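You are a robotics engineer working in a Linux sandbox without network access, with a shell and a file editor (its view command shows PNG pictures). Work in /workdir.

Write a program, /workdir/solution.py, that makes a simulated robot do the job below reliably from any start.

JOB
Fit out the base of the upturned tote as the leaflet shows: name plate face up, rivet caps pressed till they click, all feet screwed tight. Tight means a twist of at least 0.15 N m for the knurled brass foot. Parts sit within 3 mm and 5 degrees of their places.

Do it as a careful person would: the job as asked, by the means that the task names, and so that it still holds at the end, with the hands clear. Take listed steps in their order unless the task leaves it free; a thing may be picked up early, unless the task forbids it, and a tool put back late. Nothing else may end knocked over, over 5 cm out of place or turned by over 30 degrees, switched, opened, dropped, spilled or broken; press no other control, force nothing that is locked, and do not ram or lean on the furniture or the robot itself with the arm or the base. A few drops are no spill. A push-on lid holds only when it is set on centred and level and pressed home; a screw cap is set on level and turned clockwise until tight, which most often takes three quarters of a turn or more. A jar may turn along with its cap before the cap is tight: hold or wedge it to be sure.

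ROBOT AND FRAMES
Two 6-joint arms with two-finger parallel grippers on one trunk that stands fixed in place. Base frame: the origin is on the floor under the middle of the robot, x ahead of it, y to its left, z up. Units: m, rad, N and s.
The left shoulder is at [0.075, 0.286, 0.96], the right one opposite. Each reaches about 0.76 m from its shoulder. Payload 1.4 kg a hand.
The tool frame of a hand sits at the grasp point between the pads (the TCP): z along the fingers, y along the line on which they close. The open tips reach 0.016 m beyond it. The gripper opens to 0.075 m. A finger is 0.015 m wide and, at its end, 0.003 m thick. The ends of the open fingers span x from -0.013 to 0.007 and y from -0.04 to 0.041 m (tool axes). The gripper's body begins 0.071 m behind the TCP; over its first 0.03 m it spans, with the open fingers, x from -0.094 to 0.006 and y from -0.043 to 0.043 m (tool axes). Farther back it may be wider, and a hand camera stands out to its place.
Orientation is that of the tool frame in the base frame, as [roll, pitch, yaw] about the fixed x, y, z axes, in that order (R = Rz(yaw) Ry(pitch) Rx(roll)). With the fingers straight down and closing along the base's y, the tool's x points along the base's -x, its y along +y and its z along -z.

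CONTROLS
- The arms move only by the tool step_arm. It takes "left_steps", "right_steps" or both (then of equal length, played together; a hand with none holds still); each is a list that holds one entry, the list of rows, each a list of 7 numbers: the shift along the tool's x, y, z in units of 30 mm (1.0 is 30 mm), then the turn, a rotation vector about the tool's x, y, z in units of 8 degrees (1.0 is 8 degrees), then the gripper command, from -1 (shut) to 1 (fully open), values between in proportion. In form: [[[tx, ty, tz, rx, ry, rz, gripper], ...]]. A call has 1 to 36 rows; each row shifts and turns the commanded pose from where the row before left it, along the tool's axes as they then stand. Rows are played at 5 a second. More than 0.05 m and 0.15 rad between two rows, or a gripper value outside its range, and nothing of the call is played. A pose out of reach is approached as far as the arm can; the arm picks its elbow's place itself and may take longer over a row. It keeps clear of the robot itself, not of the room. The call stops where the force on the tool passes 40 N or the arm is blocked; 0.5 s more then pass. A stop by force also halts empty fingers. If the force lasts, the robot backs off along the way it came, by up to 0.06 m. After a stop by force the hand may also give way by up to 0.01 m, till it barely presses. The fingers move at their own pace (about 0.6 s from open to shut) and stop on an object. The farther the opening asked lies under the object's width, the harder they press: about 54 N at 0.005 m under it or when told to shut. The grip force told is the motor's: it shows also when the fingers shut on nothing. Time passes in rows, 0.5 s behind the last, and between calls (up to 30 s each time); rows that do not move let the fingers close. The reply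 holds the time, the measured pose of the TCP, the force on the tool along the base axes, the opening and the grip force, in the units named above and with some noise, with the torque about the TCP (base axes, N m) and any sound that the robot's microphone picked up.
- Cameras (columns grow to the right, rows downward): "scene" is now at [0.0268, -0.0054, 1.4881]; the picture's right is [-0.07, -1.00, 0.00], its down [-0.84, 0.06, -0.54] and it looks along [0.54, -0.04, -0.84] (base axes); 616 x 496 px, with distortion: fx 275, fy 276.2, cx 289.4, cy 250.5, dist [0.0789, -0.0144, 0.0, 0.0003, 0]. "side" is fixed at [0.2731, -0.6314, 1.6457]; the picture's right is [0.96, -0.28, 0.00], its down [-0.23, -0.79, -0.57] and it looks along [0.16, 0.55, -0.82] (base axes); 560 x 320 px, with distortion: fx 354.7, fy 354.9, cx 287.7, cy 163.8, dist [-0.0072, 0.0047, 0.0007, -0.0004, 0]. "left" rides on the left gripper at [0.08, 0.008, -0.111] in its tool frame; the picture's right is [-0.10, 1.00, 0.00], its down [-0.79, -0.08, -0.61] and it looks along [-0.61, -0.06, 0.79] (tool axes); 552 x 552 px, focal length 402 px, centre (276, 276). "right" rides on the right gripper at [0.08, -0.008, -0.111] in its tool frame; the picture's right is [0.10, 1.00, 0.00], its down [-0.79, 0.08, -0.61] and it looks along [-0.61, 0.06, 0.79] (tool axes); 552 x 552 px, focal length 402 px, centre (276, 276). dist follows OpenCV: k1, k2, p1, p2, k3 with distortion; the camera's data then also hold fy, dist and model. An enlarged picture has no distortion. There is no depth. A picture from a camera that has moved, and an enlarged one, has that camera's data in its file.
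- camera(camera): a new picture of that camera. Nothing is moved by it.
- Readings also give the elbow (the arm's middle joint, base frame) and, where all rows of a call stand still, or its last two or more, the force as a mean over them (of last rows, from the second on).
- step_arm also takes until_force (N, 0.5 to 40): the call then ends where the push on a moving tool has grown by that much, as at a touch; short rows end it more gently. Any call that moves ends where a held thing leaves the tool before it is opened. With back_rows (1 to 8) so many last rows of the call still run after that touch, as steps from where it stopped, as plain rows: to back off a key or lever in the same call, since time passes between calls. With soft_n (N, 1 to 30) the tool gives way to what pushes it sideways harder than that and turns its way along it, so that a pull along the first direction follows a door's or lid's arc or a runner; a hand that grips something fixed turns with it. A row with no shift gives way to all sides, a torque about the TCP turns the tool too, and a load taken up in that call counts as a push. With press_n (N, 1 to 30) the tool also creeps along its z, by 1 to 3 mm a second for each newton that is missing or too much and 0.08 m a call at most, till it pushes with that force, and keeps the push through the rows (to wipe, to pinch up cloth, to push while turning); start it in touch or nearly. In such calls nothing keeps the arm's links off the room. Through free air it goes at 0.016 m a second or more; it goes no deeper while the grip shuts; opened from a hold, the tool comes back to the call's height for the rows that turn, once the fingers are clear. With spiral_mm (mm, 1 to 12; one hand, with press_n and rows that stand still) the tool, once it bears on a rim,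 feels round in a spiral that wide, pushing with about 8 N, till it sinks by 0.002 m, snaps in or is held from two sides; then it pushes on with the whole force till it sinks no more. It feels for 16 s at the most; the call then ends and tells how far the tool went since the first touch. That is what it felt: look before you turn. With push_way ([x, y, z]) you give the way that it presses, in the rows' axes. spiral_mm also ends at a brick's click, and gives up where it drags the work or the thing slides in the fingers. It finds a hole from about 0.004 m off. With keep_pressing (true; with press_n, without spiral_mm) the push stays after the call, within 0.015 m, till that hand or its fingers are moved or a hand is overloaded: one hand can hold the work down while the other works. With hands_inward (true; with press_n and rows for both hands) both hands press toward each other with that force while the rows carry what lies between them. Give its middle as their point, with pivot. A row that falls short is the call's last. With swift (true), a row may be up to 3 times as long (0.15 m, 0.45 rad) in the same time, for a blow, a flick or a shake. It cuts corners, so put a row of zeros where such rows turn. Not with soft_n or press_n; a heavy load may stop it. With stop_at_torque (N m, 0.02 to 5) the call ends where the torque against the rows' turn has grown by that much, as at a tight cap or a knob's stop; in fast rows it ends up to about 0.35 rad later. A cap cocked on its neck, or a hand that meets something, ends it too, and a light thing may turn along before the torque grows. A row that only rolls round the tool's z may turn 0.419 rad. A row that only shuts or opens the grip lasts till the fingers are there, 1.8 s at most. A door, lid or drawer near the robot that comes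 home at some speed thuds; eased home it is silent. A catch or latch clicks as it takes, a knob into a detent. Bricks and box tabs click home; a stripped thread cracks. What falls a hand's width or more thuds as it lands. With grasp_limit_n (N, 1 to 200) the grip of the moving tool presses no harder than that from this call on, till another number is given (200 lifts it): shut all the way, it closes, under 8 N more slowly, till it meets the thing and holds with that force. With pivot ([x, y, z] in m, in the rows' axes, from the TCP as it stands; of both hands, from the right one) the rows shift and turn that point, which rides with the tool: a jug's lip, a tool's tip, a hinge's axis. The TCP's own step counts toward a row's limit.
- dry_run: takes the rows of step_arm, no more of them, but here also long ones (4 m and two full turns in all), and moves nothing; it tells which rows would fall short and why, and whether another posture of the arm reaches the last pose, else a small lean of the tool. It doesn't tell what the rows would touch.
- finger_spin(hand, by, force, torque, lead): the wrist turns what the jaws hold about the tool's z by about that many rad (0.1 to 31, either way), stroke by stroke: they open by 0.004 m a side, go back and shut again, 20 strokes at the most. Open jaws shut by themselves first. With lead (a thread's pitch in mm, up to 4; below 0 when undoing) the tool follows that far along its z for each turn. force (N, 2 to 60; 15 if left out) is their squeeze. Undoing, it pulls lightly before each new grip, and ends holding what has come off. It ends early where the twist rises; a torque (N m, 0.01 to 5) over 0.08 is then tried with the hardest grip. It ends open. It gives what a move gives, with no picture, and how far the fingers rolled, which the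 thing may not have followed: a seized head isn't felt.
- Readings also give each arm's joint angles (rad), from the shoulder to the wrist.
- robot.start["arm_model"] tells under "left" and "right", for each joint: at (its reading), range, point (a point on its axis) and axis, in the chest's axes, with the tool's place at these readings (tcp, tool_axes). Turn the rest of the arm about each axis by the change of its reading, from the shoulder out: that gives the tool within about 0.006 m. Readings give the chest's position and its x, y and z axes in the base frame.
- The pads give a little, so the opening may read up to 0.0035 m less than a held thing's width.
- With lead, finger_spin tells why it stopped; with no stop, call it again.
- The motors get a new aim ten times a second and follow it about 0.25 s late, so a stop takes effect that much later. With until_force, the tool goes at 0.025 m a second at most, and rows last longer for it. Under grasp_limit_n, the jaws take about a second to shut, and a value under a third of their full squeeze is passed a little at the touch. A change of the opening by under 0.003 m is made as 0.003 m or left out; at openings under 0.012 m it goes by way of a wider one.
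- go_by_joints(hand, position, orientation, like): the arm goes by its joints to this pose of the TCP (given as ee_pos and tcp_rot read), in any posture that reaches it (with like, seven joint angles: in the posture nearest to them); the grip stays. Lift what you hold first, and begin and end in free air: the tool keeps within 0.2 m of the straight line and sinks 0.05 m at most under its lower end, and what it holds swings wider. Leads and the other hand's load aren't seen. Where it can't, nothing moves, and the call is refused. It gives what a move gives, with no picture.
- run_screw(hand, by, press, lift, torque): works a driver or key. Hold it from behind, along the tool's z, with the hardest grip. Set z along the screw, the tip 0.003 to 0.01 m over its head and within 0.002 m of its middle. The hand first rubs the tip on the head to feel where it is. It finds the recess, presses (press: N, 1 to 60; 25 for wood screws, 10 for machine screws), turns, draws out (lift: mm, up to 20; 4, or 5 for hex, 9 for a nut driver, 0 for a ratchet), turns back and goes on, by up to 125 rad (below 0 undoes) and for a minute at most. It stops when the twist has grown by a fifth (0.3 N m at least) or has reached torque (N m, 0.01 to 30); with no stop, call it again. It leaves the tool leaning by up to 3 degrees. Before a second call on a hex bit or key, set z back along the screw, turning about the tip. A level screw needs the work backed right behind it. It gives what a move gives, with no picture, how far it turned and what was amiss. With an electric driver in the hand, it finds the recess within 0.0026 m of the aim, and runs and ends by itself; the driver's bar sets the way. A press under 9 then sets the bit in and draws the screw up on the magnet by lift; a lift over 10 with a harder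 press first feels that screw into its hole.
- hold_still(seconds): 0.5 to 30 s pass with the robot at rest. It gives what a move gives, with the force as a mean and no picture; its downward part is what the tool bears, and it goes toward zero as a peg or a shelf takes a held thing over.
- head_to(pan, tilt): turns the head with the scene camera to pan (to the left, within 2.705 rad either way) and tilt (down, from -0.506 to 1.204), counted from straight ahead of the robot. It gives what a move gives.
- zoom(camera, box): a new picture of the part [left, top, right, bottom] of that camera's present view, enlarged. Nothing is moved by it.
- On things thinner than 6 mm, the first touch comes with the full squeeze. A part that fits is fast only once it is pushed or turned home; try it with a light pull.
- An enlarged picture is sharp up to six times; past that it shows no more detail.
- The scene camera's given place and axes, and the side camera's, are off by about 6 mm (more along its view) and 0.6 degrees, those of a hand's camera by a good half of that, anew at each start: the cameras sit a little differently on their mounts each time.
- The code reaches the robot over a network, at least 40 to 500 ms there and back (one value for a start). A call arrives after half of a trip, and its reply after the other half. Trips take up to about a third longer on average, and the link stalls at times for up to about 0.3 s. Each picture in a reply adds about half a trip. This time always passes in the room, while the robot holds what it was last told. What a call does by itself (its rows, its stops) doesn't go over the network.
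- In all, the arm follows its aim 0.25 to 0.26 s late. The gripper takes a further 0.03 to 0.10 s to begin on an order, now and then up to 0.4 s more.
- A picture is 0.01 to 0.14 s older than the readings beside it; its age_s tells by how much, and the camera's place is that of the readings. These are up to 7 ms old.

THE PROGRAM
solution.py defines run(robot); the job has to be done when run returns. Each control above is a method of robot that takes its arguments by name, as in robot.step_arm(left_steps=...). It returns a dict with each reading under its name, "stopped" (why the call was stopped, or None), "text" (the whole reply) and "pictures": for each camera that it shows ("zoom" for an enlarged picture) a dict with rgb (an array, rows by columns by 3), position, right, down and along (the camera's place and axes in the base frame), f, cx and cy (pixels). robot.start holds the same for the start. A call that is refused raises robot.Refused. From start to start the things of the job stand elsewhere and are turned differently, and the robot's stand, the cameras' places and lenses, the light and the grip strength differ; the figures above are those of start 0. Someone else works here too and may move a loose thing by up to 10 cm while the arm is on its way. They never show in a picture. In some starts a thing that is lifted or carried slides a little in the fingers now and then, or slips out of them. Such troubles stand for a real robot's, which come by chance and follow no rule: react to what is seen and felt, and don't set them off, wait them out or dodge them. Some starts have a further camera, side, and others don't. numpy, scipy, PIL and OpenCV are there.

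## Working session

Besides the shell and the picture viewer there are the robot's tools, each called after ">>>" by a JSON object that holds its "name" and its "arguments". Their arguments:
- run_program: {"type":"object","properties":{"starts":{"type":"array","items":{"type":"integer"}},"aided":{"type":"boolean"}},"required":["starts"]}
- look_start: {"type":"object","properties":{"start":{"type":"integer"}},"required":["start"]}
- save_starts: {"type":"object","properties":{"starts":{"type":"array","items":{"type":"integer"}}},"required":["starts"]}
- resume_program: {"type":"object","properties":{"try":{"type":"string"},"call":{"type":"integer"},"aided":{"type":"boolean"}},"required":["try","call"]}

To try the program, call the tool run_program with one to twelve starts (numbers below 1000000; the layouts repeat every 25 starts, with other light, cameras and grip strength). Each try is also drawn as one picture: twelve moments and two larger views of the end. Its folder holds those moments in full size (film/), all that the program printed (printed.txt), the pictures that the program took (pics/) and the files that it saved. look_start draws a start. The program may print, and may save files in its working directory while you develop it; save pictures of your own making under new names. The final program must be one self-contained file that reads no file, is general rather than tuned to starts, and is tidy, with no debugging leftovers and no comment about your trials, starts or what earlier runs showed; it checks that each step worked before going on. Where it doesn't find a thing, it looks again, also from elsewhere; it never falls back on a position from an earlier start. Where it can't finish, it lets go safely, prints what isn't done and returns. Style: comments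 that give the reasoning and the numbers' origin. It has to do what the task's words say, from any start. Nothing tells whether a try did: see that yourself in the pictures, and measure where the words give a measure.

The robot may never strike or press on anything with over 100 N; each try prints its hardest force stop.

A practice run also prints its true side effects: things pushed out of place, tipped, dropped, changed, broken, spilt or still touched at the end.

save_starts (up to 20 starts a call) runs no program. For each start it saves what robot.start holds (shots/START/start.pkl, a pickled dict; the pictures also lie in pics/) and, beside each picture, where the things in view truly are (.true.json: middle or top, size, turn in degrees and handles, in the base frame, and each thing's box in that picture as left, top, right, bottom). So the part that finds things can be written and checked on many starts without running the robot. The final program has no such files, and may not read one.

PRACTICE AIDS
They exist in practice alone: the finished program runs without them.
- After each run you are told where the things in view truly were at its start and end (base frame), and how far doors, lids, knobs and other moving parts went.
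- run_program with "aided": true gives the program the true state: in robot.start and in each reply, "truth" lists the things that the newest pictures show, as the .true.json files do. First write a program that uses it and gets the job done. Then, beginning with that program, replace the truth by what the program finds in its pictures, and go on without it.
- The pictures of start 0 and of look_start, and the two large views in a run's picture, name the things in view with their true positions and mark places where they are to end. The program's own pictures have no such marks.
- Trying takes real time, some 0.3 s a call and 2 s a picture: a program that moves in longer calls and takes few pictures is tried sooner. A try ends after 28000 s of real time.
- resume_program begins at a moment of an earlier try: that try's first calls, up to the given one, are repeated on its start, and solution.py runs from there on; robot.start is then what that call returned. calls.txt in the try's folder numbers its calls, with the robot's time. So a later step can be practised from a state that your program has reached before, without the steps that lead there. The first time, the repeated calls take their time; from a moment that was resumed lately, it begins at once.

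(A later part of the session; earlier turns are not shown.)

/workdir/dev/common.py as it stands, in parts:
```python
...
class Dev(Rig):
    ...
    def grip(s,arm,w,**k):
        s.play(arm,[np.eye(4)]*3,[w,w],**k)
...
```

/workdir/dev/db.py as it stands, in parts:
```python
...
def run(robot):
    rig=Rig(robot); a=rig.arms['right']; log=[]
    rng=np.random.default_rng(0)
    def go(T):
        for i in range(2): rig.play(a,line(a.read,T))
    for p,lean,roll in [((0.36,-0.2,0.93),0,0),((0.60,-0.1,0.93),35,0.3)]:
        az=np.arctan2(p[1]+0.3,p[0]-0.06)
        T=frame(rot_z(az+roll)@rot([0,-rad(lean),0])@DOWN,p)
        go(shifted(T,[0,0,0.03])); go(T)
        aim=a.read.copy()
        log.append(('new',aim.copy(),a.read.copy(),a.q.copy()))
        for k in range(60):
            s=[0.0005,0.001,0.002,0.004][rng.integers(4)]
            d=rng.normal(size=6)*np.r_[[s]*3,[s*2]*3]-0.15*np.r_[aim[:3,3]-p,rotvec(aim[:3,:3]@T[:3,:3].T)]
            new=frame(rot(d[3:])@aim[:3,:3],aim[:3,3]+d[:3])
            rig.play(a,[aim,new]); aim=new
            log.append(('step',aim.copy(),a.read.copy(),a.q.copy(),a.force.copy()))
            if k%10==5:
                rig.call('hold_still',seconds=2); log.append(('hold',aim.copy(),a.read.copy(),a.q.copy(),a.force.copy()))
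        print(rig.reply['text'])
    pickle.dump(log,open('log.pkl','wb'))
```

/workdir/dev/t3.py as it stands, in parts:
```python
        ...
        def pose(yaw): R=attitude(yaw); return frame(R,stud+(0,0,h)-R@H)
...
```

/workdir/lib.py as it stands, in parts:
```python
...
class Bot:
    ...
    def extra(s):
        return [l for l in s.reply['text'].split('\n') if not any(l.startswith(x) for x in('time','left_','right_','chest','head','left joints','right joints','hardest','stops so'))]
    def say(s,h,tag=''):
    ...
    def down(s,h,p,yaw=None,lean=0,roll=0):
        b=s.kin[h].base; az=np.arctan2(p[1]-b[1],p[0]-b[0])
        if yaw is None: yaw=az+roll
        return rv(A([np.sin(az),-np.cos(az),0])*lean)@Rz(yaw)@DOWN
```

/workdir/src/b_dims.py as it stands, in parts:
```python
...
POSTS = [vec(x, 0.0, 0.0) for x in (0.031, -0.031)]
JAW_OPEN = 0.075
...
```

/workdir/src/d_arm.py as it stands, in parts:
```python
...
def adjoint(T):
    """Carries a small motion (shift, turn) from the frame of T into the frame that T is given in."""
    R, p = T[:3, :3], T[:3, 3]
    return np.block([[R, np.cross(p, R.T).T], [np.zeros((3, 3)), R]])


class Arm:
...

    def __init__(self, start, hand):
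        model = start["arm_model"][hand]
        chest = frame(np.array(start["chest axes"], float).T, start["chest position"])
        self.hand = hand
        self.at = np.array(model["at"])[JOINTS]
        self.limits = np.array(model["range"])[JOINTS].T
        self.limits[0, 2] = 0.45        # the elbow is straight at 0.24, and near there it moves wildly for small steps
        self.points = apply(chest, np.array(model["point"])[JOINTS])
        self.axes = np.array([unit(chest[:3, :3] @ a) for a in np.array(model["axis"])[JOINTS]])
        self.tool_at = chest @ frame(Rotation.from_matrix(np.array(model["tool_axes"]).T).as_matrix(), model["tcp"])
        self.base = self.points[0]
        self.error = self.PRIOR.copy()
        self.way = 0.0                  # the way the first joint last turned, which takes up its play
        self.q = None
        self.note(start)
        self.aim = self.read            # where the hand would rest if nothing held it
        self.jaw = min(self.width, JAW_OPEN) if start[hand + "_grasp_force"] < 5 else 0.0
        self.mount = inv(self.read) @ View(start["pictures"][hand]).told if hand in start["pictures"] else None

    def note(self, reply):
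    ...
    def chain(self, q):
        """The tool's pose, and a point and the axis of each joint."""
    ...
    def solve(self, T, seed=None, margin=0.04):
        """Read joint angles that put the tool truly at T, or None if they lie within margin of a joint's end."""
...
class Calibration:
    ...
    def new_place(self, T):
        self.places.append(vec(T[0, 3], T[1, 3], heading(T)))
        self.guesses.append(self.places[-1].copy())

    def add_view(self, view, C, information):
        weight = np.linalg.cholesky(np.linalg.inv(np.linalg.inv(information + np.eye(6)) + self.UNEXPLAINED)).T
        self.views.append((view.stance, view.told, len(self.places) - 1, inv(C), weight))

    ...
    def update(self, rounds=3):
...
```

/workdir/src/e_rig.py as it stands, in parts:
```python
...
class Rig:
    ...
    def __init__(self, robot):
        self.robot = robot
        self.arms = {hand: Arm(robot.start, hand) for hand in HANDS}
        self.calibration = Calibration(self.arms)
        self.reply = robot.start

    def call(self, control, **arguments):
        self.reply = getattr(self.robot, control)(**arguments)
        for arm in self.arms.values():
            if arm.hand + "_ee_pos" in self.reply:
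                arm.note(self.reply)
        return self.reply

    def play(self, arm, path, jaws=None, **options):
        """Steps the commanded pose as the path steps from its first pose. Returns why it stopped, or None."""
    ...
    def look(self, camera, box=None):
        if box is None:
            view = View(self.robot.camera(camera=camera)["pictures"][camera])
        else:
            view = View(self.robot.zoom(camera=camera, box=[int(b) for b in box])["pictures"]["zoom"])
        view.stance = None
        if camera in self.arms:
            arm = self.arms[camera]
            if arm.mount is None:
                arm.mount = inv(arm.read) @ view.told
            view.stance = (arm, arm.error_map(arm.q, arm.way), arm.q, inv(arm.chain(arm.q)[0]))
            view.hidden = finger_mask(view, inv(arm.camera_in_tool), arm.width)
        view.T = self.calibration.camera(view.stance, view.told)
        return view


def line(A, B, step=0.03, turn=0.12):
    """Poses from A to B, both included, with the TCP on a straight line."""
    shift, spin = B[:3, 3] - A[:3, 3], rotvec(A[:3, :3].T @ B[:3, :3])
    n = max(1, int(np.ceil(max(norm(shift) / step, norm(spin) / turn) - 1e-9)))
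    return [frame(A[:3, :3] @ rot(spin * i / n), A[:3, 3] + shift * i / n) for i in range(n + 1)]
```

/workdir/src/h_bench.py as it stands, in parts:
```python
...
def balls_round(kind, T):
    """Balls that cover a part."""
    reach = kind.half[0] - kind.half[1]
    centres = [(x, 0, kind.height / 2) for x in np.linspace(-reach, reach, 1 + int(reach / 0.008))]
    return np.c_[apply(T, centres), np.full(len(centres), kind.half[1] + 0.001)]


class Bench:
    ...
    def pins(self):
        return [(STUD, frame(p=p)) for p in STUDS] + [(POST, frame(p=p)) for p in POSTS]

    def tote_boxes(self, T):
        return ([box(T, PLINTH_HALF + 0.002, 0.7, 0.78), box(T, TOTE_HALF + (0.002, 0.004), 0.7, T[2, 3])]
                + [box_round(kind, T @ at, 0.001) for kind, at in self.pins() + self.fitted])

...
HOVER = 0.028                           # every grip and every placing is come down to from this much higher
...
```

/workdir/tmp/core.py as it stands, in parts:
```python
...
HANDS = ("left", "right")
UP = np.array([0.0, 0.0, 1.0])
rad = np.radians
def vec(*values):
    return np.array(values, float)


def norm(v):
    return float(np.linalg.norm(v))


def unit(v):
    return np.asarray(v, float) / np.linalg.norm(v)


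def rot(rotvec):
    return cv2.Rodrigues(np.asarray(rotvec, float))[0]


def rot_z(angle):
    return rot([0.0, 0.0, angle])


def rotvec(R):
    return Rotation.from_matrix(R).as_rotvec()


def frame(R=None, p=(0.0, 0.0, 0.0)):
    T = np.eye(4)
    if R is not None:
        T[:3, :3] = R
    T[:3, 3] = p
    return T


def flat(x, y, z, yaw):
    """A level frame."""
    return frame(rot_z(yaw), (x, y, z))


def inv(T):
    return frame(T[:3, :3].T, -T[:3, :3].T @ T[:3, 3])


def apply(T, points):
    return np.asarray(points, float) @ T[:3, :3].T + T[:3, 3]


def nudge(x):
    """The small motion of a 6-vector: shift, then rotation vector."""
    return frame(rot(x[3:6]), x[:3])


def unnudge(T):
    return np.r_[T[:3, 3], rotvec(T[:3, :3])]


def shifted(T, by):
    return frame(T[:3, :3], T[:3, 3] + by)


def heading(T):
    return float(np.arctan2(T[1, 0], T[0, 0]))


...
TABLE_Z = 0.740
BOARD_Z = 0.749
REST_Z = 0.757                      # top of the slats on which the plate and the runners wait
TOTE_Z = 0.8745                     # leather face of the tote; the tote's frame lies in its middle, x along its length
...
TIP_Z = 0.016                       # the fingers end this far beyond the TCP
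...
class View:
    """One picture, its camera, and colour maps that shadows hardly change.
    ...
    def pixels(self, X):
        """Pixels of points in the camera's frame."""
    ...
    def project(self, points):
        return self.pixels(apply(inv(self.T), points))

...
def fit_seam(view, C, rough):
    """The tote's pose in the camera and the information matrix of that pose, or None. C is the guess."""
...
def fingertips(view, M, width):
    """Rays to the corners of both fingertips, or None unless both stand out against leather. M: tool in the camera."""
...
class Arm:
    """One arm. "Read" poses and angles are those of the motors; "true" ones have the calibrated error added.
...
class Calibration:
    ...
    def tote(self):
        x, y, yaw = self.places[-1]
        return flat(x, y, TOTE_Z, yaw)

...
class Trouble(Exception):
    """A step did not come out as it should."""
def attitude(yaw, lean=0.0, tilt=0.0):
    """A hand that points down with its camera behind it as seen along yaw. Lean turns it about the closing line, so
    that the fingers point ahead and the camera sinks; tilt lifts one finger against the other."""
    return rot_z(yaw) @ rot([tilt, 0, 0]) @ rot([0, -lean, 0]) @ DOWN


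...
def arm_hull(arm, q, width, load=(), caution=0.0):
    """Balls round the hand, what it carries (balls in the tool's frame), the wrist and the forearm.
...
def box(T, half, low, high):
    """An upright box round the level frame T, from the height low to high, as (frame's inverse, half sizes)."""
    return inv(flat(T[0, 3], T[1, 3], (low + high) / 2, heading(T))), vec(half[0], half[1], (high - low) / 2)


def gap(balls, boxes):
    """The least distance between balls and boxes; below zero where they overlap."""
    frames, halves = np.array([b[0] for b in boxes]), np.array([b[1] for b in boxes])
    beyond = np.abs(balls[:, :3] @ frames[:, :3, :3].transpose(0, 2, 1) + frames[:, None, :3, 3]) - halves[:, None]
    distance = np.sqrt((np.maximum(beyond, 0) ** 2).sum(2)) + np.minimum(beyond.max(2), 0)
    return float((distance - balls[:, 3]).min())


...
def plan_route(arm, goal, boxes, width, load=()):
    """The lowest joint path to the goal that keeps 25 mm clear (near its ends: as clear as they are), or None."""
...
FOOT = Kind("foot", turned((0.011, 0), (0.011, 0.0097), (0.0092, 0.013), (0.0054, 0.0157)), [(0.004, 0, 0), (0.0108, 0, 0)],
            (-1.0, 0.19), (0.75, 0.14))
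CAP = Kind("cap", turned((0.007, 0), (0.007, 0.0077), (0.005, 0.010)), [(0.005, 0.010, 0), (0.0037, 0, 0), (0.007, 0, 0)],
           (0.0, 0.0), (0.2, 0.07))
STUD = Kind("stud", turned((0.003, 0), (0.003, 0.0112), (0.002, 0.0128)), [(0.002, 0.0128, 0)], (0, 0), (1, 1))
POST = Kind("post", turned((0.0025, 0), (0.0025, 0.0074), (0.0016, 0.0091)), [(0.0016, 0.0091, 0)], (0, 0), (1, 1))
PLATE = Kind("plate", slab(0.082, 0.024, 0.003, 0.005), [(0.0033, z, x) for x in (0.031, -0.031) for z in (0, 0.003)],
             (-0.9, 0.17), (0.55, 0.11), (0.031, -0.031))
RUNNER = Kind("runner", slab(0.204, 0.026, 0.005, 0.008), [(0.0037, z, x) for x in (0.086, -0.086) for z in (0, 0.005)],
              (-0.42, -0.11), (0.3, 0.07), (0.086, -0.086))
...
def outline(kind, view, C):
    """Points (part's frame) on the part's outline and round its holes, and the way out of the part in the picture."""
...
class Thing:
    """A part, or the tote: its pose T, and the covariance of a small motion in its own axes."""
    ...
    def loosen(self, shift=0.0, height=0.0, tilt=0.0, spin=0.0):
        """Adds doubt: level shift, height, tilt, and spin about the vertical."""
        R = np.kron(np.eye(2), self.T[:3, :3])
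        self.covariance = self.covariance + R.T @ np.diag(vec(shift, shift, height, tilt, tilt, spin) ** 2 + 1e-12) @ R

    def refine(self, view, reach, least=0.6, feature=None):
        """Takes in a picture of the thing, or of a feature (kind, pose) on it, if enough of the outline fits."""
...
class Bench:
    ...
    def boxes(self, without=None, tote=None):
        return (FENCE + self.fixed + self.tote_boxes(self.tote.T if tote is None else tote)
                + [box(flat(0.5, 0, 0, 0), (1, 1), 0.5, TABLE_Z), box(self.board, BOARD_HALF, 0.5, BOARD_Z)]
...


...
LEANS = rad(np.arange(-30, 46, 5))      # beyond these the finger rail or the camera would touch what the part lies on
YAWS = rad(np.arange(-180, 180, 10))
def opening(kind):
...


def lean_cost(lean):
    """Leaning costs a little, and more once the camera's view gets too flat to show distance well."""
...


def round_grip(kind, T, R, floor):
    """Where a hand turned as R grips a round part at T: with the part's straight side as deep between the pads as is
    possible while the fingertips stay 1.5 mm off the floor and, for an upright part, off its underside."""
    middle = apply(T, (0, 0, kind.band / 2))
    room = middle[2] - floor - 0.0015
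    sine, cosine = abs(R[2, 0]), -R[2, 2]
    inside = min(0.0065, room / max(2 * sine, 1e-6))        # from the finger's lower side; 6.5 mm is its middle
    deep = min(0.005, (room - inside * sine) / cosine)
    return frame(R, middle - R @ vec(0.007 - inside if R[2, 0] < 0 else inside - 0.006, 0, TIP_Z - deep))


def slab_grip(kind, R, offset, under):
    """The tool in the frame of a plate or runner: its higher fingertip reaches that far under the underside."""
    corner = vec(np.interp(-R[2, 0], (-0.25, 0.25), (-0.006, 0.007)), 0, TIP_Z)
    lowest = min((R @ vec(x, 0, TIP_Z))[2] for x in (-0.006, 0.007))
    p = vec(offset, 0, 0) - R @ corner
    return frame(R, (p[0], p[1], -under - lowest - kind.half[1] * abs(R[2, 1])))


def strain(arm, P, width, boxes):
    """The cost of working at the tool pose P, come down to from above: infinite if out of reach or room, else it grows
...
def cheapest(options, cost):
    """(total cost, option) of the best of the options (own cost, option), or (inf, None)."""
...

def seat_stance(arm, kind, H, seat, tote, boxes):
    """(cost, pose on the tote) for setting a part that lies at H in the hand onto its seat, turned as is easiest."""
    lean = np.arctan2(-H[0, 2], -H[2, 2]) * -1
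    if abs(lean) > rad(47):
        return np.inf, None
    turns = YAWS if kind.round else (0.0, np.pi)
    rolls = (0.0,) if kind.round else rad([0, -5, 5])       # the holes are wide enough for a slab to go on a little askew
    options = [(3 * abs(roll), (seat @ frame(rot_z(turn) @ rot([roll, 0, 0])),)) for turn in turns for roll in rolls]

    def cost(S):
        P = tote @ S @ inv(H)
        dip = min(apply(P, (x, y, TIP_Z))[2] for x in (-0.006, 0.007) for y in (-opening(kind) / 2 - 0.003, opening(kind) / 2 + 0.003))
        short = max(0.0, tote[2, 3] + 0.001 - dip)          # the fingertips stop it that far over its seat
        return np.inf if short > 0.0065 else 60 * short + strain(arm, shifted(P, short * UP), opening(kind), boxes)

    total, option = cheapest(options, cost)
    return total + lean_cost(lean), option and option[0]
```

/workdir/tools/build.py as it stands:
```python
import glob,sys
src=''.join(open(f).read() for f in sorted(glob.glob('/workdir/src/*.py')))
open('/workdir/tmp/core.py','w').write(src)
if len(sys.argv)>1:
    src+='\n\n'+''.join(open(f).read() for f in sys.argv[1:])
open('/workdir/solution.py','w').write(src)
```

```bash
cd /workdir; python3 - <<'E'
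s=open('src/h_bench.py').read()
s=s.replace("np.arctan2(-H[0, 2], -H[2, 2]) * -1","lean_in_hand(H)")
a=s.index('def round_grip'); b=s.index('def slab_grip')
s=s[:a]+'''def lean_in_hand(H):
    """The lean that the hand must have for a part that lies at H in it to be upright."""
    return float(np.arctan2(-H[0, 2], -H[2, 2]))


def lowest(kind, T):
    return float(apply(T, kind.corners)[:, 2].min())


def round_grip(kind, T, R):
    """Where a hand turned as R grips a round part at T: with the part's straight side as far inside the pads as can be,
    while the fingertips stay 1.5 mm off the floor and would not keep the part from being stood on its underside."""
    middle = apply(T, (0, 0, kind.band / 2))
    x, deep = np.meshgrid(np.arange(-0.005, 0.0061, 0.00025), np.arange(0.0005, 0.0051, 0.00025))
    limits = [(-R[2], middle[2] - lowest(kind, T) - 0.0015)]
    if -0.4 < T[2, 2] < 0.9:
        limits.append((-R.T @ T[:3, 2], kind.band / 2 + 0.0015))
    beyond = np.max([(side - x) * down[0] + deep * down[2] - room for down, room in limits for side in (-0.006, 0.007)], 0)
    best = np.argmax(np.minimum(0.007 - x, x + 0.006) * deep - np.maximum(beyond, 0))
    return frame(R, middle - R @ vec(x.flat[best], 0, TIP_Z - deep.flat[best]))


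'''+s[b:]
s=s.replace('''    lowest = min((R @ vec(x, 0, TIP_Z))[2] for x in (-0.006, 0.007))
''','''    dip = min((R @ vec(x, 0, TIP_Z))[2] for x in (-0.006, 0.007))
''').replace("-under - lowest - kind","-under - dip - kind")
a=s.index('def seat_stance')
s=s[:a]+'''def on_floor(kind, P, floor):
    """The tool pose P, raised if need be for the open fingertips to stay 1 mm over the floor; and by how much."""
    reach = opening(kind) / 2 + 0.003
    short = max(0.0, floor + 0.001 - apply(P, [(x, y, TIP_Z) for x in (-0.006, 0.007) for y in (-reach, reach)])[:, 2].min())
    return shifted(P, short * UP), short


def seat_stance(arm, kind, H, seat, tote, boxes):
    """(cost, pose on the tote) for setting a part that lies at H in the hand onto its seat, turned as is easiest."""
    if abs(lean_in_hand(H)) > rad(48):
        return np.inf, None
    turns = YAWS if kind.round else (0.0, np.pi)
    rolls = (0.0,) if kind.round else rad([0, -5, 5])       # the holes are wide enough for a slab to go on a little askew

    def cost(S):
        P, short = on_floor(kind, tote @ S @ inv(H), tote[2, 3])
        return np.inf if short > 0.0065 else 60 * short + strain(arm, P, opening(kind), boxes)

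    total, option = cheapest([(3 * abs(roll), (seat @ frame(rot_z(turn) @ rot([roll, 0, 0])),))
                              for turn in turns for roll in rolls], cost)
    return total + lean_cost(lean_in_hand(H)), option and option[0]


def grips(kind, T):
    """(cost, grip) of the ways to take a part that lies at T. A grip gives the tool's pose for the part's pose."""
    if kind.round:
        for yaw, lean in itertools.product(YAWS, LEANS):
            R = attitude(yaw, lean)
            askew = abs(R[:, 1] @ T[:3, 2])         # the pads want the part's axis square to their closing line
            if askew < 0.1 or abs(T[2, 2]) > 0.7:
                yield lean_cost(lean) + 2 * askew, functools.partial(round_grip, kind, R=R)
        return
    under = np.clip(lowest(kind, T) - BOARD_Z - 0.0007, -0.0007, 0.001)
    for back, lean, tilt in itertools.product((0, np.pi), LEANS, rad([0, -5, 5, -10, 10] if under > 0 else [0])):
        for offset in (0.0, 0.03, -0.03, 0.07, -0.07) if kind is RUNNER else (0.0,):
            G = slab_grip(kind, attitude(back, lean, tilt), offset, under)
            yield lean_cost(lean) + 4 * abs(tilt) + 150 * offset ** 2, lambda T, G=G: T @ G


def plan_grip(arms, kind, T, boxes_for, onward):
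    """(cost, (arm, grip)) of the best way to take a part; onward(arm, H) is the cost of going on from there."""
    def cost(arm, grip):
        P = grip(T)
        own = strain(arm, P, opening(kind), boxes_for[arm])
        return own + onward(arm, inv(P) @ T) if np.isfinite(own) else own

    near = [arm for arm in arms if norm((T[:3, 3] - arm.base)[:2]) < 0.67 + kind.half[0]]
    return cheapest([(own, (arm, grip)) for own, grip in grips(kind, T) for arm in near], cost)
'''
open('src/h_bench.py','w').write(s)
E
python3 tools/build.py
cat > tmp/offl.py <<'E'
import sys,pickle,time,json,glob; sys.path.insert(0,'/workdir/tmp')
from core import *
np.set_printoptions(precision=3,suppress=True)
def truth(s):
    seen={}
    for f in glob.glob(f'shots/{s}/pics/*.true.json'):
        for t in json.load(open(f))['things']: seen[(t['name'],tuple(t['centre']))]=t
    return list(seen.values())
def bench_of(TT):
    g=lambda n:[t for t in TT if n in t['name']]
    b=Bench(); t=g('bag')[0]; b.tote=Thing(None,flat(*t['centre'][:2],TOTE_Z,rad(t['yaw'])))
    t=g('plate')[0]; P=flat(*t['centre'][:2],REST_Z,rad(t['yaw'])); b.board=P@frame(p=(-0.245,-0.075,0))
    b.loose=[Thing(PLATE,P)]+[Thing(RUNNER,flat(*t['centre'][:2],REST_Z,rad(t['yaw']))) for t in g('runner')]
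    for p in b.loose:
        for s in (-1,1): b.fixed.append(box(p.T@frame(p=(s*(0.02 if p.kind is PLATE else 0.055),0,0)),(0.006,0.035),0.7,REST_Z))
    for k in (FOOT,CAP):
        for t in g(k.name): b.loose.append(Thing(k,flat(*t['centre'][:2],BOARD_Z if t['centre'][2]>0.751 else TABLE_Z,0)))
    return b
E
cat > tmp/study3.py <<'E'
exec(open('tmp/offl.py').read())
for s in range(12):
    st=pickle.load(open(f'shots/{s}/start.pkl','rb')); arms=[Arm(st,h) for h in HANDS]; b=bench_of(truth(s)); print('==',s,b.tote.T[:2,3])
    for part in b.loose[:3]:
        for seat in [np.eye(4)] if part.kind is PLATE else [frame(p=(0,y,0)) for y in (0.037,-0.037)]:
            t=time.time(); B=b.boxes(part)
            c,o=plan_grip(arms,part.kind,part.T,{a:B for a in arms},lambda a,H:min(5,seat_stance(a,part.kind,H,seat,b.tote.T,B)[0]))
            H=inv(o[1](part.T))@part.T
            print(part.kind.name,part.T[:2,3],seat[1,3],round(c,2),o[0].hand,'lean',round(np.degrees(lean_in_hand(H))),'tilt',round(np.degrees(H[1,2])),'off',inv(H)[0,3].round(3),round(time.time()-t,1))
E
python3 tmp/study3.py
```

```text
== 0 [ 0.546 -0.061]
plate [ 0.539 -0.335] 0.0 0.5 right lean 30 tilt 0 off -0.002 0.9
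runner [0.5   0.167] 0.037 1.35 left lean 35 tilt 0 off -0.033 6.3
runner [0.5   0.167] -0.037 3.17 left lean 45 tilt 0 off -0.076 7.4
runner [0.566 0.164] 0.037 1.63 left lean 35 tilt 0 off -0.033 4.9
runner [0.566 0.164] -0.037 3.69 left lean 45 tilt 0 off -0.076 4.7
== 1 [ 0.47  -0.085]
plate [ 0.515 -0.312] 0.0 0.28 right lean 15 tilt 0 off -0.003 0.2
runner [0.473 0.19 ] 0.037 1.74 left lean -25 tilt 0 off -0.071 6.4
runner [0.473 0.19 ] -0.037 0.64 left lean 30 tilt 0 off -0.032 2.4
runner [0.539 0.188] 0.037 1.74 left lean -25 tilt 0 off -0.071 5.8
runner [0.539 0.188] -0.037 0.64 left lean 30 tilt 0 off -0.032 2.3
== 2 [ 0.495 -0.07 ]
plate [ 0.55  -0.295] 0.0 0.46 right lean -10 tilt 0 off -0.001 0.5
runner [0.487 0.205] 0.037 1.96 left lean -30 tilt 0 off -0.073 7.0
runner [0.487 0.205] -0.037 0.79 left lean 30 tilt 0 off -0.032 3.5
runner [0.553 0.205] 0.037 2.06 left lean -25 tilt 0 off -0.071 6.2
runner [0.553 0.205] -0.037 0.79 left lean 30 tilt 0 off -0.032 3.1
== 3 [ 0.495 -0.02 ]
plate [ 0.55  -0.245] 0.0 0.69 right lean -20 tilt 0 off -0.0 0.7
runner [0.487 0.255] 0.037 1.24 left lean -25 tilt 0 off -0.031 6.2
runner [0.487 0.255] -0.037 0.5 left lean 30 tilt 0 off -0.002 1.8
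runner [0.553 0.255] 0.037 1.39 left lean -25 tilt 0 off -0.031 5.9
runner [0.553 0.255] -0.037 0.5 left lean 30 tilt 0 off -0.002 1.8
== 4 [ 0.452 -0.117]
plate [ 0.505 -0.343] 0.0 0.17 right lean 5 tilt 0 off -0.001 0.1
runner [0.447 0.158] 0.037 1.86 left lean 40 tilt 0 off -0.035 7.0
runner [0.447 0.158] -0.037 0.7 left lean 30 tilt 0 off -0.032 2.8
runner [0.513 0.157] 0.037 1.86 left lean 40 tilt 0 off -0.035 7.0
runner [0.513 0.157] -0.037 0.7 left lean 30 tilt 0 off -0.032 3.0
== 5 [ 0.404 -0.175]
plate [ 0.458 -0.329] 0.0 0.33 right lean 20 tilt 0 off -0.001 0.2
runner [0.407 0.172] 0.037 0.63 right lean 30 tilt 0 off 0.032 3.0
runner [0.407 0.172] -0.037 0.63 right lean 30 tilt 0 off 0.032 3.0
runner [0.473 0.171] 0.037 1.46 right lean 40 tilt 0 off 0.035 7.2
runner [0.473 0.171] -0.037 1.1 left lean 35 tilt 0 off -0.033 5.6
== 6 [ 0.422 -0.066]
plate [ 0.458 -0.295] 0.0 0.17 right lean 5 tilt 0 off -0.001 0.2
runner [0.438 0.208] 0.037 0.95 left lean 35 tilt 0 off -0.033 4.6
runner [0.438 0.208] -0.037 0.37 left lean 20 tilt 0 off 0.001 1.1
runner [0.504 0.203] 0.037 0.95 left lean 35 tilt 0 off -0.033 4.6
runner [0.504 0.203] -0.037 0.37 left lean 20 tilt 0 off 0.001 1.1
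== 7 [ 0.431 -0.071]
plate [ 0.434 -0.266] 0.0 0.19 right lean 5 tilt 0 off -0.001 0.3
runner [0.406 0.237] 0.037 0.99 left lean -25 tilt 0 off 0.031 5.9
runner [0.406 0.237] -0.037 0.39 left lean 25 tilt 0 off -0.0 1.4
runner [0.472 0.233] 0.037 0.99 left lean -25 tilt 0 off 0.031 5.7
runner [0.472 0.233] -0.037 0.39 left lean 25 tilt 0 off -0.0 1.4
== 8 [ 0.556 -0.138]
plate [ 0.557 -0.357] 0.0 1.07 right lean 30 tilt 0 off 0.002 0.8
runner [0.495 0.144] 0.037 1.76 left lean 35 tilt 0 off -0.073 6.6
runner [0.495 0.144] -0.037 1.97 left lean 40 tilt 0 off -0.075 6.1
runner [0.561 0.143] 0.037 1.81 left lean 35 tilt 0 off -0.073 4.6
runner [0.561 0.143] -0.037 2.02 left lean 40 tilt 0 off -0.075 4.7
== 9 [ 0.445 -0.111]
plate [ 0.49  -0.338] 0.0 0.22 right lean 10 tilt 0 off -0.002 0.1
runner [0.45  0.164] 0.037 1.74 left lean 35 tilt 0 off -0.033 6.0
runner [0.45  0.164] -0.037 0.63 left lean 30 tilt 0 off -0.032 2.3
runner [0.516 0.161] 0.037 1.74 left lean 35 tilt 0 off -0.033 6.4
runner [0.516 0.161] -0.037 0.63 left lean 30 tilt 0 off -0.032 2.6
== 10 [ 0.395 -0.07 ]
plate [ 0.45  -0.295] 0.0 0.17 right lean 5 tilt 0 off -0.001 0.2
runner [0.387 0.205] 0.037 0.58 left lean 25 tilt 0 off -0.03 2.4
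runner [0.387 0.205] -0.037 0.33 left lean 20 tilt 0 off 0.001 1.0
runner [0.453 0.205] 0.037 0.58 left lean 25 tilt 0 off -0.03 2.4
runner [0.453 0.205] -0.037 0.33 left lean 20 tilt 0 off 0.001 1.0
== 11 [ 0.51  -0.168]
plate [ 0.562 -0.371] 0.0 0.96 right lean 25 tilt -5 off 0.0 0.4
runner [0.492 0.127] 0.037 2.1 right lean 35 tilt -5 off 0.003 7.0
runner [0.492 0.127] -0.037 2.1 right lean 35 tilt -5 off 0.003 6.5
runner [0.558 0.128] 0.037 2.68 left lean 45 tilt 0 off -0.036 5.1
runner [0.558 0.128] -0.037 5.1 left lean -20 tilt 0 off 0.0 5.0
```

```bash
cd /workdir; cat > src/i_hands.py <<'E'


# ---------------------------------------------------------------------------------------------------------------
# Moving and looking with one arm at a time
# ---------------------------------------------------------------------------------------------------------------
# Drawn back beside the trunk, out of the other arm's way and out of the scene camera's view of the bench.
PARKED = {"left": vec(0.2, -0.25, 1.93, 1.46, 1.57, 0.2), "right": vec(-0.6, -0.25, 1.93, 1.46, 1.57, -0.6)}
FINGERTIPS = [vec(0, 0, TIP_Z)]
STILL = np.eye(4)


class Hands(Rig):
    def __init__(self, robot):
        super().__init__(robot)
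        self.bench = Bench()
        self.held = None                # the part in the working hand
        self.H = None                   # its pose in the tool's frame
        self.last_eye = None            # the arm and camera pose from which the tote was last seen

    def obstacles(self, arm, without=None, tote=None):
        other = next(a for a in self.arms.values() if a is not arm)
        balls = arm_hull(other, PARKED[other.hand], JAW_OPEN)[:-4]
        low, high = (balls[:, :3] - balls[:, 3:]).min(0), (balls[:, :3] + balls[:, 3:]).max(0)
        return self.bench.boxes(without, tote) + [box(frame(p=(low + high) / 2), (high - low) / 2, low[2], high[2])]

    def move(self, arm, path, **options):
        """Takes the tool through true poses, the first of which is where it is. Returns why it stopped, or None."""
        q, poses = arm.q, []
        for T in path:
            q = arm.solve(T, q, margin=-0.12)
            if q is None:
                raise Trouble("a pose is out of reach")
            poses.append(arm.chain(q)[0])
        return self.play(arm, poses, **options)

    def go(self, arm, path, **options):
        stopped = self.move(arm, path, **options)
        if stopped:
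            raise Trouble(f"a move was stopped: {stopped}")

    def rise(self, arm, height=HOVER):
        self.go(arm, line(arm.tool, shifted(arm.tool, height * UP), 0.01))

    def travel(self, arm, q, without=None):
        for other in self.arms.values():
            if other is not arm and np.abs(other.q - PARKED[other.hand]).max() > 0.2 and q is not PARKED[arm.hand]:
                self.park(other)
        load = [balls_round(self.held.kind, self.H)] if self.held else []
        path = plan_route(arm, q, self.obstacles(arm, without), arm.width, load)
        if path is None:
            raise Trouble("there is no free way")
        stopped = self.play(arm, [arm.chain(q)[0] for q in path])
        if stopped:
            raise Trouble(f"the way was cut short: {stopped}")

    def park(self, arm):
        self.travel(arm, PARKED[arm.hand])

    def reach_for(self, arm, P, without=None):
        q = arm.solve(P, margin=0.02)
        if q is None:
            raise Trouble("a pose is out of reach")
        self.travel(arm, q, without)
        self.settle(arm, P, 0.002)

    def settle(self, arm, P, tolerance=0.0006, points=FINGERTIPS):
        """Adds what is missing to the command until the points (tool's frame) lie as they do at P. Friction makes the
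        joints overshoot in turn, so after the first round the orientation is left alone unless it matters."""
        for i in range(6):
            now = arm.tool
            miss = apply(P, points) - apply(now, points)
            askew = norm(rotvec(now[:3, :3].T @ P[:3, :3]))
            if np.linalg.norm(miss, axis=1).max() < tolerance and askew < 0.02:
                return
            whole = i == 0 or askew > 0.015 or np.ptp(miss, axis=0).max() > tolerance
            self.go(arm, line(now, P if whole else shifted(now, miss.mean(0)), 0.01))

    def jaws(self, arm, width, **options):
        self.play(arm, [STILL] * 3, [width] * 2, **options)

    def press(self, arm, force, rows=3, **options):
        """Bears straight down with that force. Tells whether something clicked."""
        self.play(arm, [STILL] * (rows + 1), press_n=force, push_way=[float(x) for x in -arm.tool[2, :3]], **options)
        return "click" in self.reply["text"].lower()

    def look_at(self, arm, kind, T, margin):
        """A picture from the hand, enlarged round a part if that is small and wholly in view."""
        camera = arm.tool @ arm.camera_in_tool
        X = apply(inv(camera) @ T, (0, 0, kind.height / 2))
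        focal, size = arm.lens
        uv, half = X[:2] / X[2] * focal + size / 2, max(size / 12, (kind.half[0] + margin) * focal / X[2])
        if not kind.round or np.abs(uv - size / 2).max() > size / 2 or half > size / 3:
            return self.look(arm.hand)
        uv = np.clip(uv, half, size - half)
        return self.look(arm.hand, [*(uv - half), *(uv + half)])

    def see_held(self, arm, view=None, reach=0.002):
        """Measures how the part lies in the hand, where it may have slid."""
        part, kind = self.held, self.held.kind
        if not -0.0045 < arm.width - 2 * kind.half[1] < 0.004:
            raise Trouble(f"the {kind.name} is not in the hand")
        view = view if view and not kind.round else self.look_at(arm, kind, arm.tool @ self.H, 0.008)
        tool = view.T @ inv(arm.camera_in_tool)
        part.T = tool @ self.H
        before = part.T, part.covariance
        if not part.refine(view, reach, 0.75):
            part.loosen(0.003, 0.003, 0.08, 0.0 if kind.round else 0.03)
            if not part.refine(view, 0.008, 0.55):
                part.T, part.covariance = before
                raise Trouble(f"the {kind.name} cannot be made out in the hand")
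        self.H = inv(tool) @ part.T

    def see_tote(self, arm):
        """Measures the tote as the arm finds it from where it stands now: by its seam, then by each pin or fitted part.
        What was seen from close by before still counts; what is left of the arm's error grows with the way since."""
        view, tote = self.look(arm.hand), self.bench.tote
        way = 1.0 if not self.last_eye or self.last_eye[0] is not arm else norm(view.T[:3, 3] - self.last_eye[1][:3, 3])
        self.last_eye = arm, view.T
        if way > 0.05:
            tote = self.bench.tote = Thing(None, flat(*tote.T[:2, 3], TOTE_Z, heading(tote.T)), 0.002, 0.0008, 0.004, 0.012)
        else:
            tote.loosen(0.0002 + 0.015 * way, 0.0002 + 0.01 * way, 0.001, 0.001)
        bare = view.hidden.copy()
        if self.held:
            corners = view.project(apply(arm.tool @ self.H, self.held.kind.corners))
            cv2.fillConvexPoly(view.hidden, cv2.convexHull(corners.round().astype(np.int32)), 1)
        seam = fit_seam(view, inv(view.T) @ tote.T, False)
        if seam:
            into_camera = adjoint(seam[0])
            information = into_camera.T @ np.linalg.inv(np.linalg.inv(seam[1] + np.eye(6)) + SEAM_FLOOR) @ into_camera
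            tote.covariance = np.linalg.inv(np.linalg.inv(tote.covariance) + information)
            tote.T = tote.T @ nudge(tote.covariance @ information @ unnudge(inv(tote.T) @ view.T @ seam[0]))
        marks = sorted(self.bench.landmarks(), key=lambda mark: norm((tote.T @ mark[1])[:3, 3] - view.T[:3, 3]))
        found = sum(tote.refine(view, 0.002 + 0.002 * (not seam and way > 0.05), 0.75, mark) for mark in marks)
        view.hidden = bare
        if not seam and not found and way > 0.05:
            raise Trouble("the tote is not where it was")
        return view


SEAM_FLOOR = np.diag(np.r_[[0.0003] * 3, rad([0.1] * 3)] ** 2)
E
cat > src/j_work.py <<'E'


# ---------------------------------------------------------------------------------------------------------------
# The handwork
# ---------------------------------------------------------------------------------------------------------------
HOLD_N = 40
TWIST_N = 28                            # the pads slip on a foot's rim at about 0.011 m times this: twice what is asked
FOOT_TIGHT = 0.005                      # a foot's underside over the leather when it is down on its runner


class Work(Hands):
    def pick(self, arm, part, grip):
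        kind = part.kind
        self.jaws(arm, opening(kind))
        self.reach_for(arm, shifted(grip(part.T), HOVER * UP))
        part.loosen(0.002, 0.0007, 0.005, 0.0 if kind.round else 0.01)
        if not part.refine(self.look_at(arm, kind, part.T, 0.012), 0.006):
            raise Trouble(f"the {kind.name} is not where it was")
        if not np.isfinite(strain(arm, grip(part.T), opening(kind) - 0.003, self.obstacles(arm, part))):
            raise Trouble(f"the {kind.name} needs another grip")
        for height in (HOVER / 2, 0.0):
            self.settle(arm, shifted(grip(part.T), height * UP), 0.001)
            part.loosen(0.0003, 0.0003)
            part.refine(self.look_at(arm, kind, part.T, 0.008), 0.002)
        self.settle(arm, grip(part.T), 0.0008)
        self.jaws(arm, 0.0, grasp_limit_n=HOLD_N)
        self.bench.loose.remove(part)
        part.loosen(0.0004, 0.0003, 0.015, 0.0 if kind.round else 0.015)
        self.held, self.H = part, inv(arm.tool) @ part.T
        self.H[1, 3] -= apply(self.H, (-inv(self.H)[0, 3] * -1 * (not kind.round), 0, kind.band / 2))[1]    # the pads centre it
        self.rise(arm)
        self.see_held(arm)

    def release(self, arm):
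        self.jaws(arm, opening(self.held.kind))
        part, self.held = self.held, None
        part.T = arm.tool @ self.H
        return part

    def put_down(self, arm, S):
        """Sets the held part down at S."""
        kind = self.held.kind
        self.reach_for(arm, shifted(S @ inv(self.H), HOVER * UP))
        self.see_held(arm)
        self.settle(arm, on_floor(kind, S @ inv(self.H), BOARD_Z)[0], 0.001)
        part = self.release(arm)
        self.bench.loose.append(part)
        self.rise(arm)

    def set_on(self, arm, S):
        """Brings the held part over its pins, then lets it down on them to S, its pose on the tote."""
        kind = self.held.kind
        pin = POST if kind in (PLATE, CAP) else STUD
        holes = kind.holes or [vec(0, 0, 0)]
        over = pin.height + 0.002 - S[2, 3]

        def pose(height):
            return self.bench.tote.T @ frame(p=height * UP) @ S

        def misses():
            return apply(inv(self.bench.tote.T) @ arm.tool @ self.H, holes) - apply(S, holes)

        self.reach_for(arm, shifted(pose(0.0) @ inv(self.H), HOVER * UP))
        for i in range(5):
            self.held.loosen(0.0002, 0.0002, 0.005, 0.0 if kind.round else 0.003)
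            self.see_held(arm, self.see_tote(arm))
            self.note("over", misses())
            if i and np.linalg.norm(misses()[:, :2], axis=1).max() < 0.0007:
                break
            self.settle(arm, pose(over) @ inv(self.H), 0.0005, apply(self.H, holes))
        self.press(arm, 5)
        self.held.loosen(0.0003, 0.0005, 0.02, 0.0 if kind.round else 0.005)
        self.see_held(arm, self.see_tote(arm))
        self.note("down", misses())
        return misses()

    def note(self, *words):
        pass
E
python3 - <<'E'
def sub(f,a,b):
    s=open(f).read(); assert a in s,(f,a); open(f,'w').write(s.replace(a,b))
sub('/workdir/src/j_work.py',"(-inv(self.H)[0, 3] * -1 * (not kind.round), 0, kind.band / 2)","(0.0 if kind.round else inv(self.H)[0, 3], 0, kind.band / 2)")
sub('/workdir/src/h_bench.py','''    def tote_boxes''','''    def landmarks(self):
        """The round things on the tote: its bare pins, and the caps and feet on the others."""
        covers = [(kind, at) for kind, at in self.fitted if kind.round]
        return covers + [pin for pin in self.pins() if all(norm((pin[1] - at)[:2, 3]) > 0.01 for _, at in covers)]

    def tote_boxes''')
sub('/workdir/src/d_arm.py','''        self.mount = inv(self.read) @ View(start["pictures"][hand]).told if hand in start["pictures"] else None
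''','''        self.mount = inv(self.read) @ view.told
        self.lens = view.f, len(view.rgb)
''')
sub('/workdir/src/d_arm.py','def __init__(self, start, hand):','def __init__(self, start, hand, view):')
sub('/workdir/src/d_arm.py','''        self.aim = self.read            # where the hand would rest if nothing held it
''','')
sub('/workdir/src/e_rig.py','''            if arm.mount is None:
                arm.mount = inv(arm.read) @ view.told
''','')
sub('/workdir/src/e_rig.py','''        self.arms = {hand: Arm(robot.start, hand) for hand in HANDS}
''','''        pictures = {hand: robot.start["pictures"].get(hand) or robot.camera(camera=hand)["pictures"][hand] for hand in HANDS}
        self.arms = {hand: Arm(robot.start, hand, View(pictures[hand])) for hand in HANDS}
''')
sub('/workdir/tmp/study3.py',"Arm(st,h)","Arm(st,h,View(st['pictures'][h]))")
E
cat > dev/common.py <<'E'
import pickle, time
np.set_printoptions(precision=4,suppress=True,linewidth=200)
class Spy:
    """keeps the truth and the pictures"""
    def __init__(s,robot): s.r=robot; s.start=robot.start; s.Refused=robot.Refused; s.things=list(robot.start.get('truth') or []); s.n=0; s.pic=None
    def __getattr__(s,name):
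        def f(**k):
            r=getattr(s.r,name)(**k); s.n+=1
            if r.get('truth'): s.things=r['truth']
            if r.get('pictures'): s.pic=list(r['pictures'].values())[0]
            return r
        return f
def draw(kind,view,T,img=None,col=(0,255,0),k=1):
    img=cv2.resize(view.rgb[...,::-1],None,fx=k,fy=k,interpolation=cv2.INTER_CUBIC) if img is None else img
    C=inv(view.T)@T
    for u,v in np.clip((view.pixels(apply(C,outline(kind,view,C)[0]))+0.5)*k-0.5,-1e4,1e4): cv2.circle(img,(int(u*16),int(v*16)),10,col,-1,cv2.LINE_AA,4)
    return img
class Dev(Work):
    def __init__(s,robot):
        super().__init__(Spy(robot)); s.log=[]; s.off=s.all=None
    def look(s,camera,box=None):
        view=super().look(camera,box); arm=s.arms.get(camera); s.view=view
        s.log.append(dict(n=s.robot.n,cam=camera,box=box,pic=s.robot.pic,T=view.T,truth=s.robot.things,tote=s.bench.tote and s.bench.tote.T,H=s.H if s.held else None,
                          M=inv(arm.camera_in_tool) if arm else None,width=arm.width if arm else None))
        return view
    def note(s,*w): print(s.robot.n,*[(x*1000).round(1).tolist() if isinstance(x,np.ndarray) else x for x in w])
    def find(s,name,near=None,things=None):
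        L=[t for t in (things or s.robot.things) if name in t['name']]
        if near is not None: L.sort(key=lambda t:norm(np.array(t['centre'])[:2]-near[:2]))
        return L[0] if L else None
    def tr(s,name,near=None):
        t=s.find(name,near); b=s.find('bag')
        if not t or not b: return None
        return name,(apply(inv(flat(*b['centre'][:2],TOTE_Z,rad(b['yaw']))),t['centre'])*1000).round(1).tolist(),round(t['yaw']-b['yaw'],1),t['tilt'],'bag',b['centre'],b['yaw'],b['tilt']
    def say(s,arm,tag=''):
        ex=[l for l in s.reply['text'].split('\n') if not any(l.startswith(x) for x in('time','left_','right_','chest','head','left joints','right joints','stops so'))]
        T=arm.tool
        print(s.robot.n,tag,s.reply['time'],T[:3,3],'z',T[:3,2].round(3),'yaw',round(np.degrees(np.arctan2(-T[0,1],T[1,1])),1),'F',arm.force,'T',arm.torque,'w',arm.width,arm.squeeze,ex)
    def shot(s,tag):
        v=s.view; img=None
        for k,at in s.bench.landmarks()+s.bench.fitted: img=draw(k,v,s.bench.tote.T@at,img,(255,0,0),k=2)
        if s.held: img=draw(s.held.kind,v,s.held.T,img,k=2)
        cv2.imwrite(f'{s.robot.n:04d}_{tag}.jpg',img)
    def cal_view(s,arm,rough=False):
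        v=s.look(arm.hand); cal=s.calibration
        r=fingertips(v,inv(arm.camera_in_tool),arm.width)
        if r is not None: cal.tips.append((arm,arm.width,r))
        r=fit_seam(v,inv(v.T)@cal.tote,rough)
        if r is None: print('no seam'); return v
        cal.add_view(v,*r[:2]); cal.update(); s.bench.tote=Thing(None,cal.tote)
    def calibrate(s,arm,n=7):
        T=s.calibration.tote; cands=[]; B=s.obstacles(arm)
        for yaw in rad(np.arange(-150,151,15)):
            for lean in rad([-25,-10,5,20,30]):
                for h in (0.06,0.10):
                  for aim in (0,0.05):
                    R=attitude(yaw,lean); al=R@vec(-0.55,0,0.83)
                    P=frame(R,T[:3,3]+al*h/al[2]+aim*unit((arm.base-T[:3,3])*(1,1,0))); q=arm.solve(P,margin=0.1)
                    if q is not None and gap(arm_hull(arm,q,JAW_OPEN),B)>0.03 and al[2]<-0.4: cands.append((q,P))
        Q=np.array([c[0] for c in cands]); pick=[int(np.argmin(np.abs(Q-arm.q).sum(1)))]
        while len(pick)<n: pick.append(int(np.argmax(np.min([np.linalg.norm((Q-Q[i])*(2,1,1,1,1.5,0.7),axis=1) for i in pick],0))))
        pick=pick[:1]+sorted(pick[1:],key=lambda i:Q[i,5])
        for k,i in enumerate(pick):
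            s.travel(arm,arm.solve(cands[i][1],cands[i][0],0.0) if arm.solve(cands[i][1],cands[i][0],0.0) is not None else cands[i][0]); s.call('hold_still',seconds=0.5); s.cal_view(arm,k<4)
        print(arm.hand,len(cands),np.degrees(arm.error[:10]).round(2),(arm.error[10:13]*1000).round(1),np.degrees(arm.error[13:]).round(2),'place',s.calibration.places[-1],len(s.calibration.tips))
    def from_truth(s,things):
        b=s.bench; g=lambda n:[t for t in things if n in t['name']]
        t=g('plate')[0]; P=s.off@flat(*t['centre'][:2],REST_Z,rad(t['yaw'])); b.board=P@frame(p=(-0.245,-0.075,0))
        b.loose=[Thing(PLATE,P,.004,.001,.005,.02)]+[Thing(RUNNER,s.off@flat(*t['centre'][:2],REST_Z,rad(t['yaw'])),.004,.001,.005,.02) for t in g('runner')]
        b.fixed=[box(p.T@frame(p=(k*(0.02 if p.kind is PLATE else 0.055),0,0)),(0.006,0.035),0.7,REST_Z) for p in b.loose for k in (-1,1)]
        for k in (FOOT,CAP):
            for t in g(k.name):
                T=flat(*t['centre'][:2],BOARD_Z if t['centre'][2]>0.751 else TABLE_Z,0)
                if t['tilt']>170: T=T@frame(rot([np.pi,0,0]),(0,0,k.height))
                elif t['tilt']>10:
                    d=np.sign(t['centre'][0]-b.board[0,3]); T=frame(rot([0,d*rad(t['tilt']),0]),t['centre'])@frame(p=(0,0,-k.height/2))
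                b.loose.append(Thing(k,s.off@T,.004,.001,0.005 if t['tilt'] in (0,180) else 0.1,0))
    def startup(s,hands):
        t=s.find('bag'); T0=flat(*t['centre'][:2],TOTE_Z,rad(t['yaw'])); s.calibration.new_place(T0); s.bench.tote=Thing(None,T0); s.off=np.eye(4)
        s.all={(t['name'],tuple(t['centre'])):t for t in s.robot.things}; s.from_truth(list(s.all.values()))
        for a in s.arms.values(): s.park(a)
        v=s.look('scene'); s.all.update({(t['name'],tuple(t['centre'])):t for t in s.robot.things})
        uv=v.project(s.calibration.tote[:3,3]); k=v.f*0.22
        v=s.look('scene',[uv[0]-k,uv[1]-k*.8,uv[0]+k,uv[1]+k*.8]); r=fit_seam(v,inv(v.T)@s.calibration.tote,True)
        s.calibration.add_view(v,*r[:2]); s.calibration.update()
        for h in hands: s.calibrate(s.arms[h])
        s.off=s.calibration.tote@inv(T0); s.all=list(s.all.values()); s.from_truth(s.all); print(s.robot.n,'off',unnudge(s.off)); s.keep()
    def keep(s,name='state'):
        d=dict(err={h:a.error for h,a in s.arms.items()},mount={h:a.mount for h,a in s.arms.items()},jaw={h:a.jaw for h,a in s.arms.items()},scene=s.calibration.scene,places=s.calibration.places,off=s.off,all=s.all,
               board=s.bench.board,tote=(s.bench.tote.T,s.bench.tote.covariance),fixed=s.bench.fixed,loose=[(p.kind.name,p.T,p.covariance) for p in s.bench.loose],fitted=[(k.name,T) for k,T in s.bench.fitted],
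               held=s.held and (s.held.kind.name,s.held.T,s.held.covariance),H=s.H)
        pickle.dump(d,open(name+'.pkl','wb')); print('kept',name,'at call',s.robot.n)
    def save(s): pickle.dump(s.log,open('log.pkl','wb'))
    def restore(s,path):
        d=pickle.load(open(f'/workdir/runs/{path}.pkl','rb')); c=s.calibration; b=s.bench; K={k.name:k for k in (FOOT,CAP,PLATE,RUNNER)}
        def thing(n,T,cov): t=Thing(K.get(n),T); t.covariance=cov; return t
        for h,a in s.arms.items(): a.error=d['err'][h]; a.mount=d['mount'][h]; a.jaw=d['jaw'][h]
        c.scene=d['scene']; c.places=d['places']; c.guesses=[p.copy() for p in c.places]; s.off=d['off']; s.all=d['all']
        b.board=d['board']; b.tote=thing(None,*d['tote']); b.fixed=d['fixed']; b.loose=[thing(*p) for p in d['loose']]; b.fitted=[(K[n],T) for n,T in d['fitted']]
        s.held=d['held'] and thing(*d['held']); s.H=d['H']
    def direct(s,part,seat):
        B={a:s.obstacles(a,part) for a in s.arms.values()}; memo={}
        def onward(a,H):
            key=(a,round(lean_in_hand(H),2)) if part.kind.round else (a,H.round(3).tobytes())
            if key not in memo: memo[key]=seat_stance(a,part.kind,H,seat,s.bench.tote.T,B[a])[0]
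            return memo[key]
        c,(a,grip)=plan_grip(list(s.arms.values()),part.kind,part.T,B,onward)
        print('plan',part.kind.name,a.hand,round(c,2),'lean',np.degrees(lean_in_hand(inv(grip(part.T))@part.T)).round())
        s.pick(a,part,grip); s.say(a,'picked'); s.shot('held'); s.note('H change',unnudge(inv(inv(grip(part.T))@part.T)@s.H) if not part.kind.round else s.H[:3,3])
        c,S=seat_stance(a,part.kind,s.H,seat,s.bench.tote.T,s.obstacles(a)); print('seat',c)
        m=s.set_on(a,S); s.say(a,'set'); s.shot('set'); print(s.tr(part.kind.name,s.held.T[:3,3]))
        return a,S
E
cat > dev/t6.py <<'E'
def run(robot):
    s=Dev(robot)
    try:
        s.startup(['left','right'])
        b=s.bench
        a,S=s.direct(b.loose[0],np.eye(4)); s.release(a); s.rise(a); b.fitted.append((PLATE,np.eye(4))); s.see_tote(a); s.shot('plate'); print(s.tr('plate')); s.keep('plate')
        for post in POSTS:
            part=next(p for p in b.loose if p.kind is CAP and p.tilt<0.1)
            a,S=s.direct(part,frame(p=post+(0,0,0.003)))
            s.jaws(a,0,grasp_limit_n=200)
            for f in (10,16,22,30):
                c=s.press(a,f,5); s.say(a,f'press {f}'); s.held.loosen(.0005,.001,.05); s.see_held(a,s.see_tote(a)); s.shot('press'); s.note('rel',(inv(b.tote.T)@s.held.T)[:3,3],np.degrees(s.held.tilt)); print(s.tr('cap',s.held.T[:3,3]))
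                if c: break
            s.release(a); s.rise(a); b.fitted.append((CAP,S)); s.see_tote(a); s.shot('cap'); print(s.tr('cap',apply(b.tote.T,post))); s.keep(f'cap{len(b.fitted)}')
        for y in sorted((0.037,-0.037),key=lambda y:-apply(b.tote.T,(0,y,0))[0]):
            part=next(p for p in b.loose if p.kind is RUNNER)
            a,S=s.direct(part,frame(p=(0,y,0))); s.release(a); s.rise(a); b.fitted.append((RUNNER,frame(p=(0,y,0)))); s.see_tote(a); s.shot('runner'); print(s.tr('runner',apply(b.tote.T,(0,y,0)))); s.keep(f'runner{len(b.fitted)}')
    finally: s.save()
E
python3 tools/build.py dev/common.py dev/t6.py; python3 -c "import solution"
```

```text
(no output)
```

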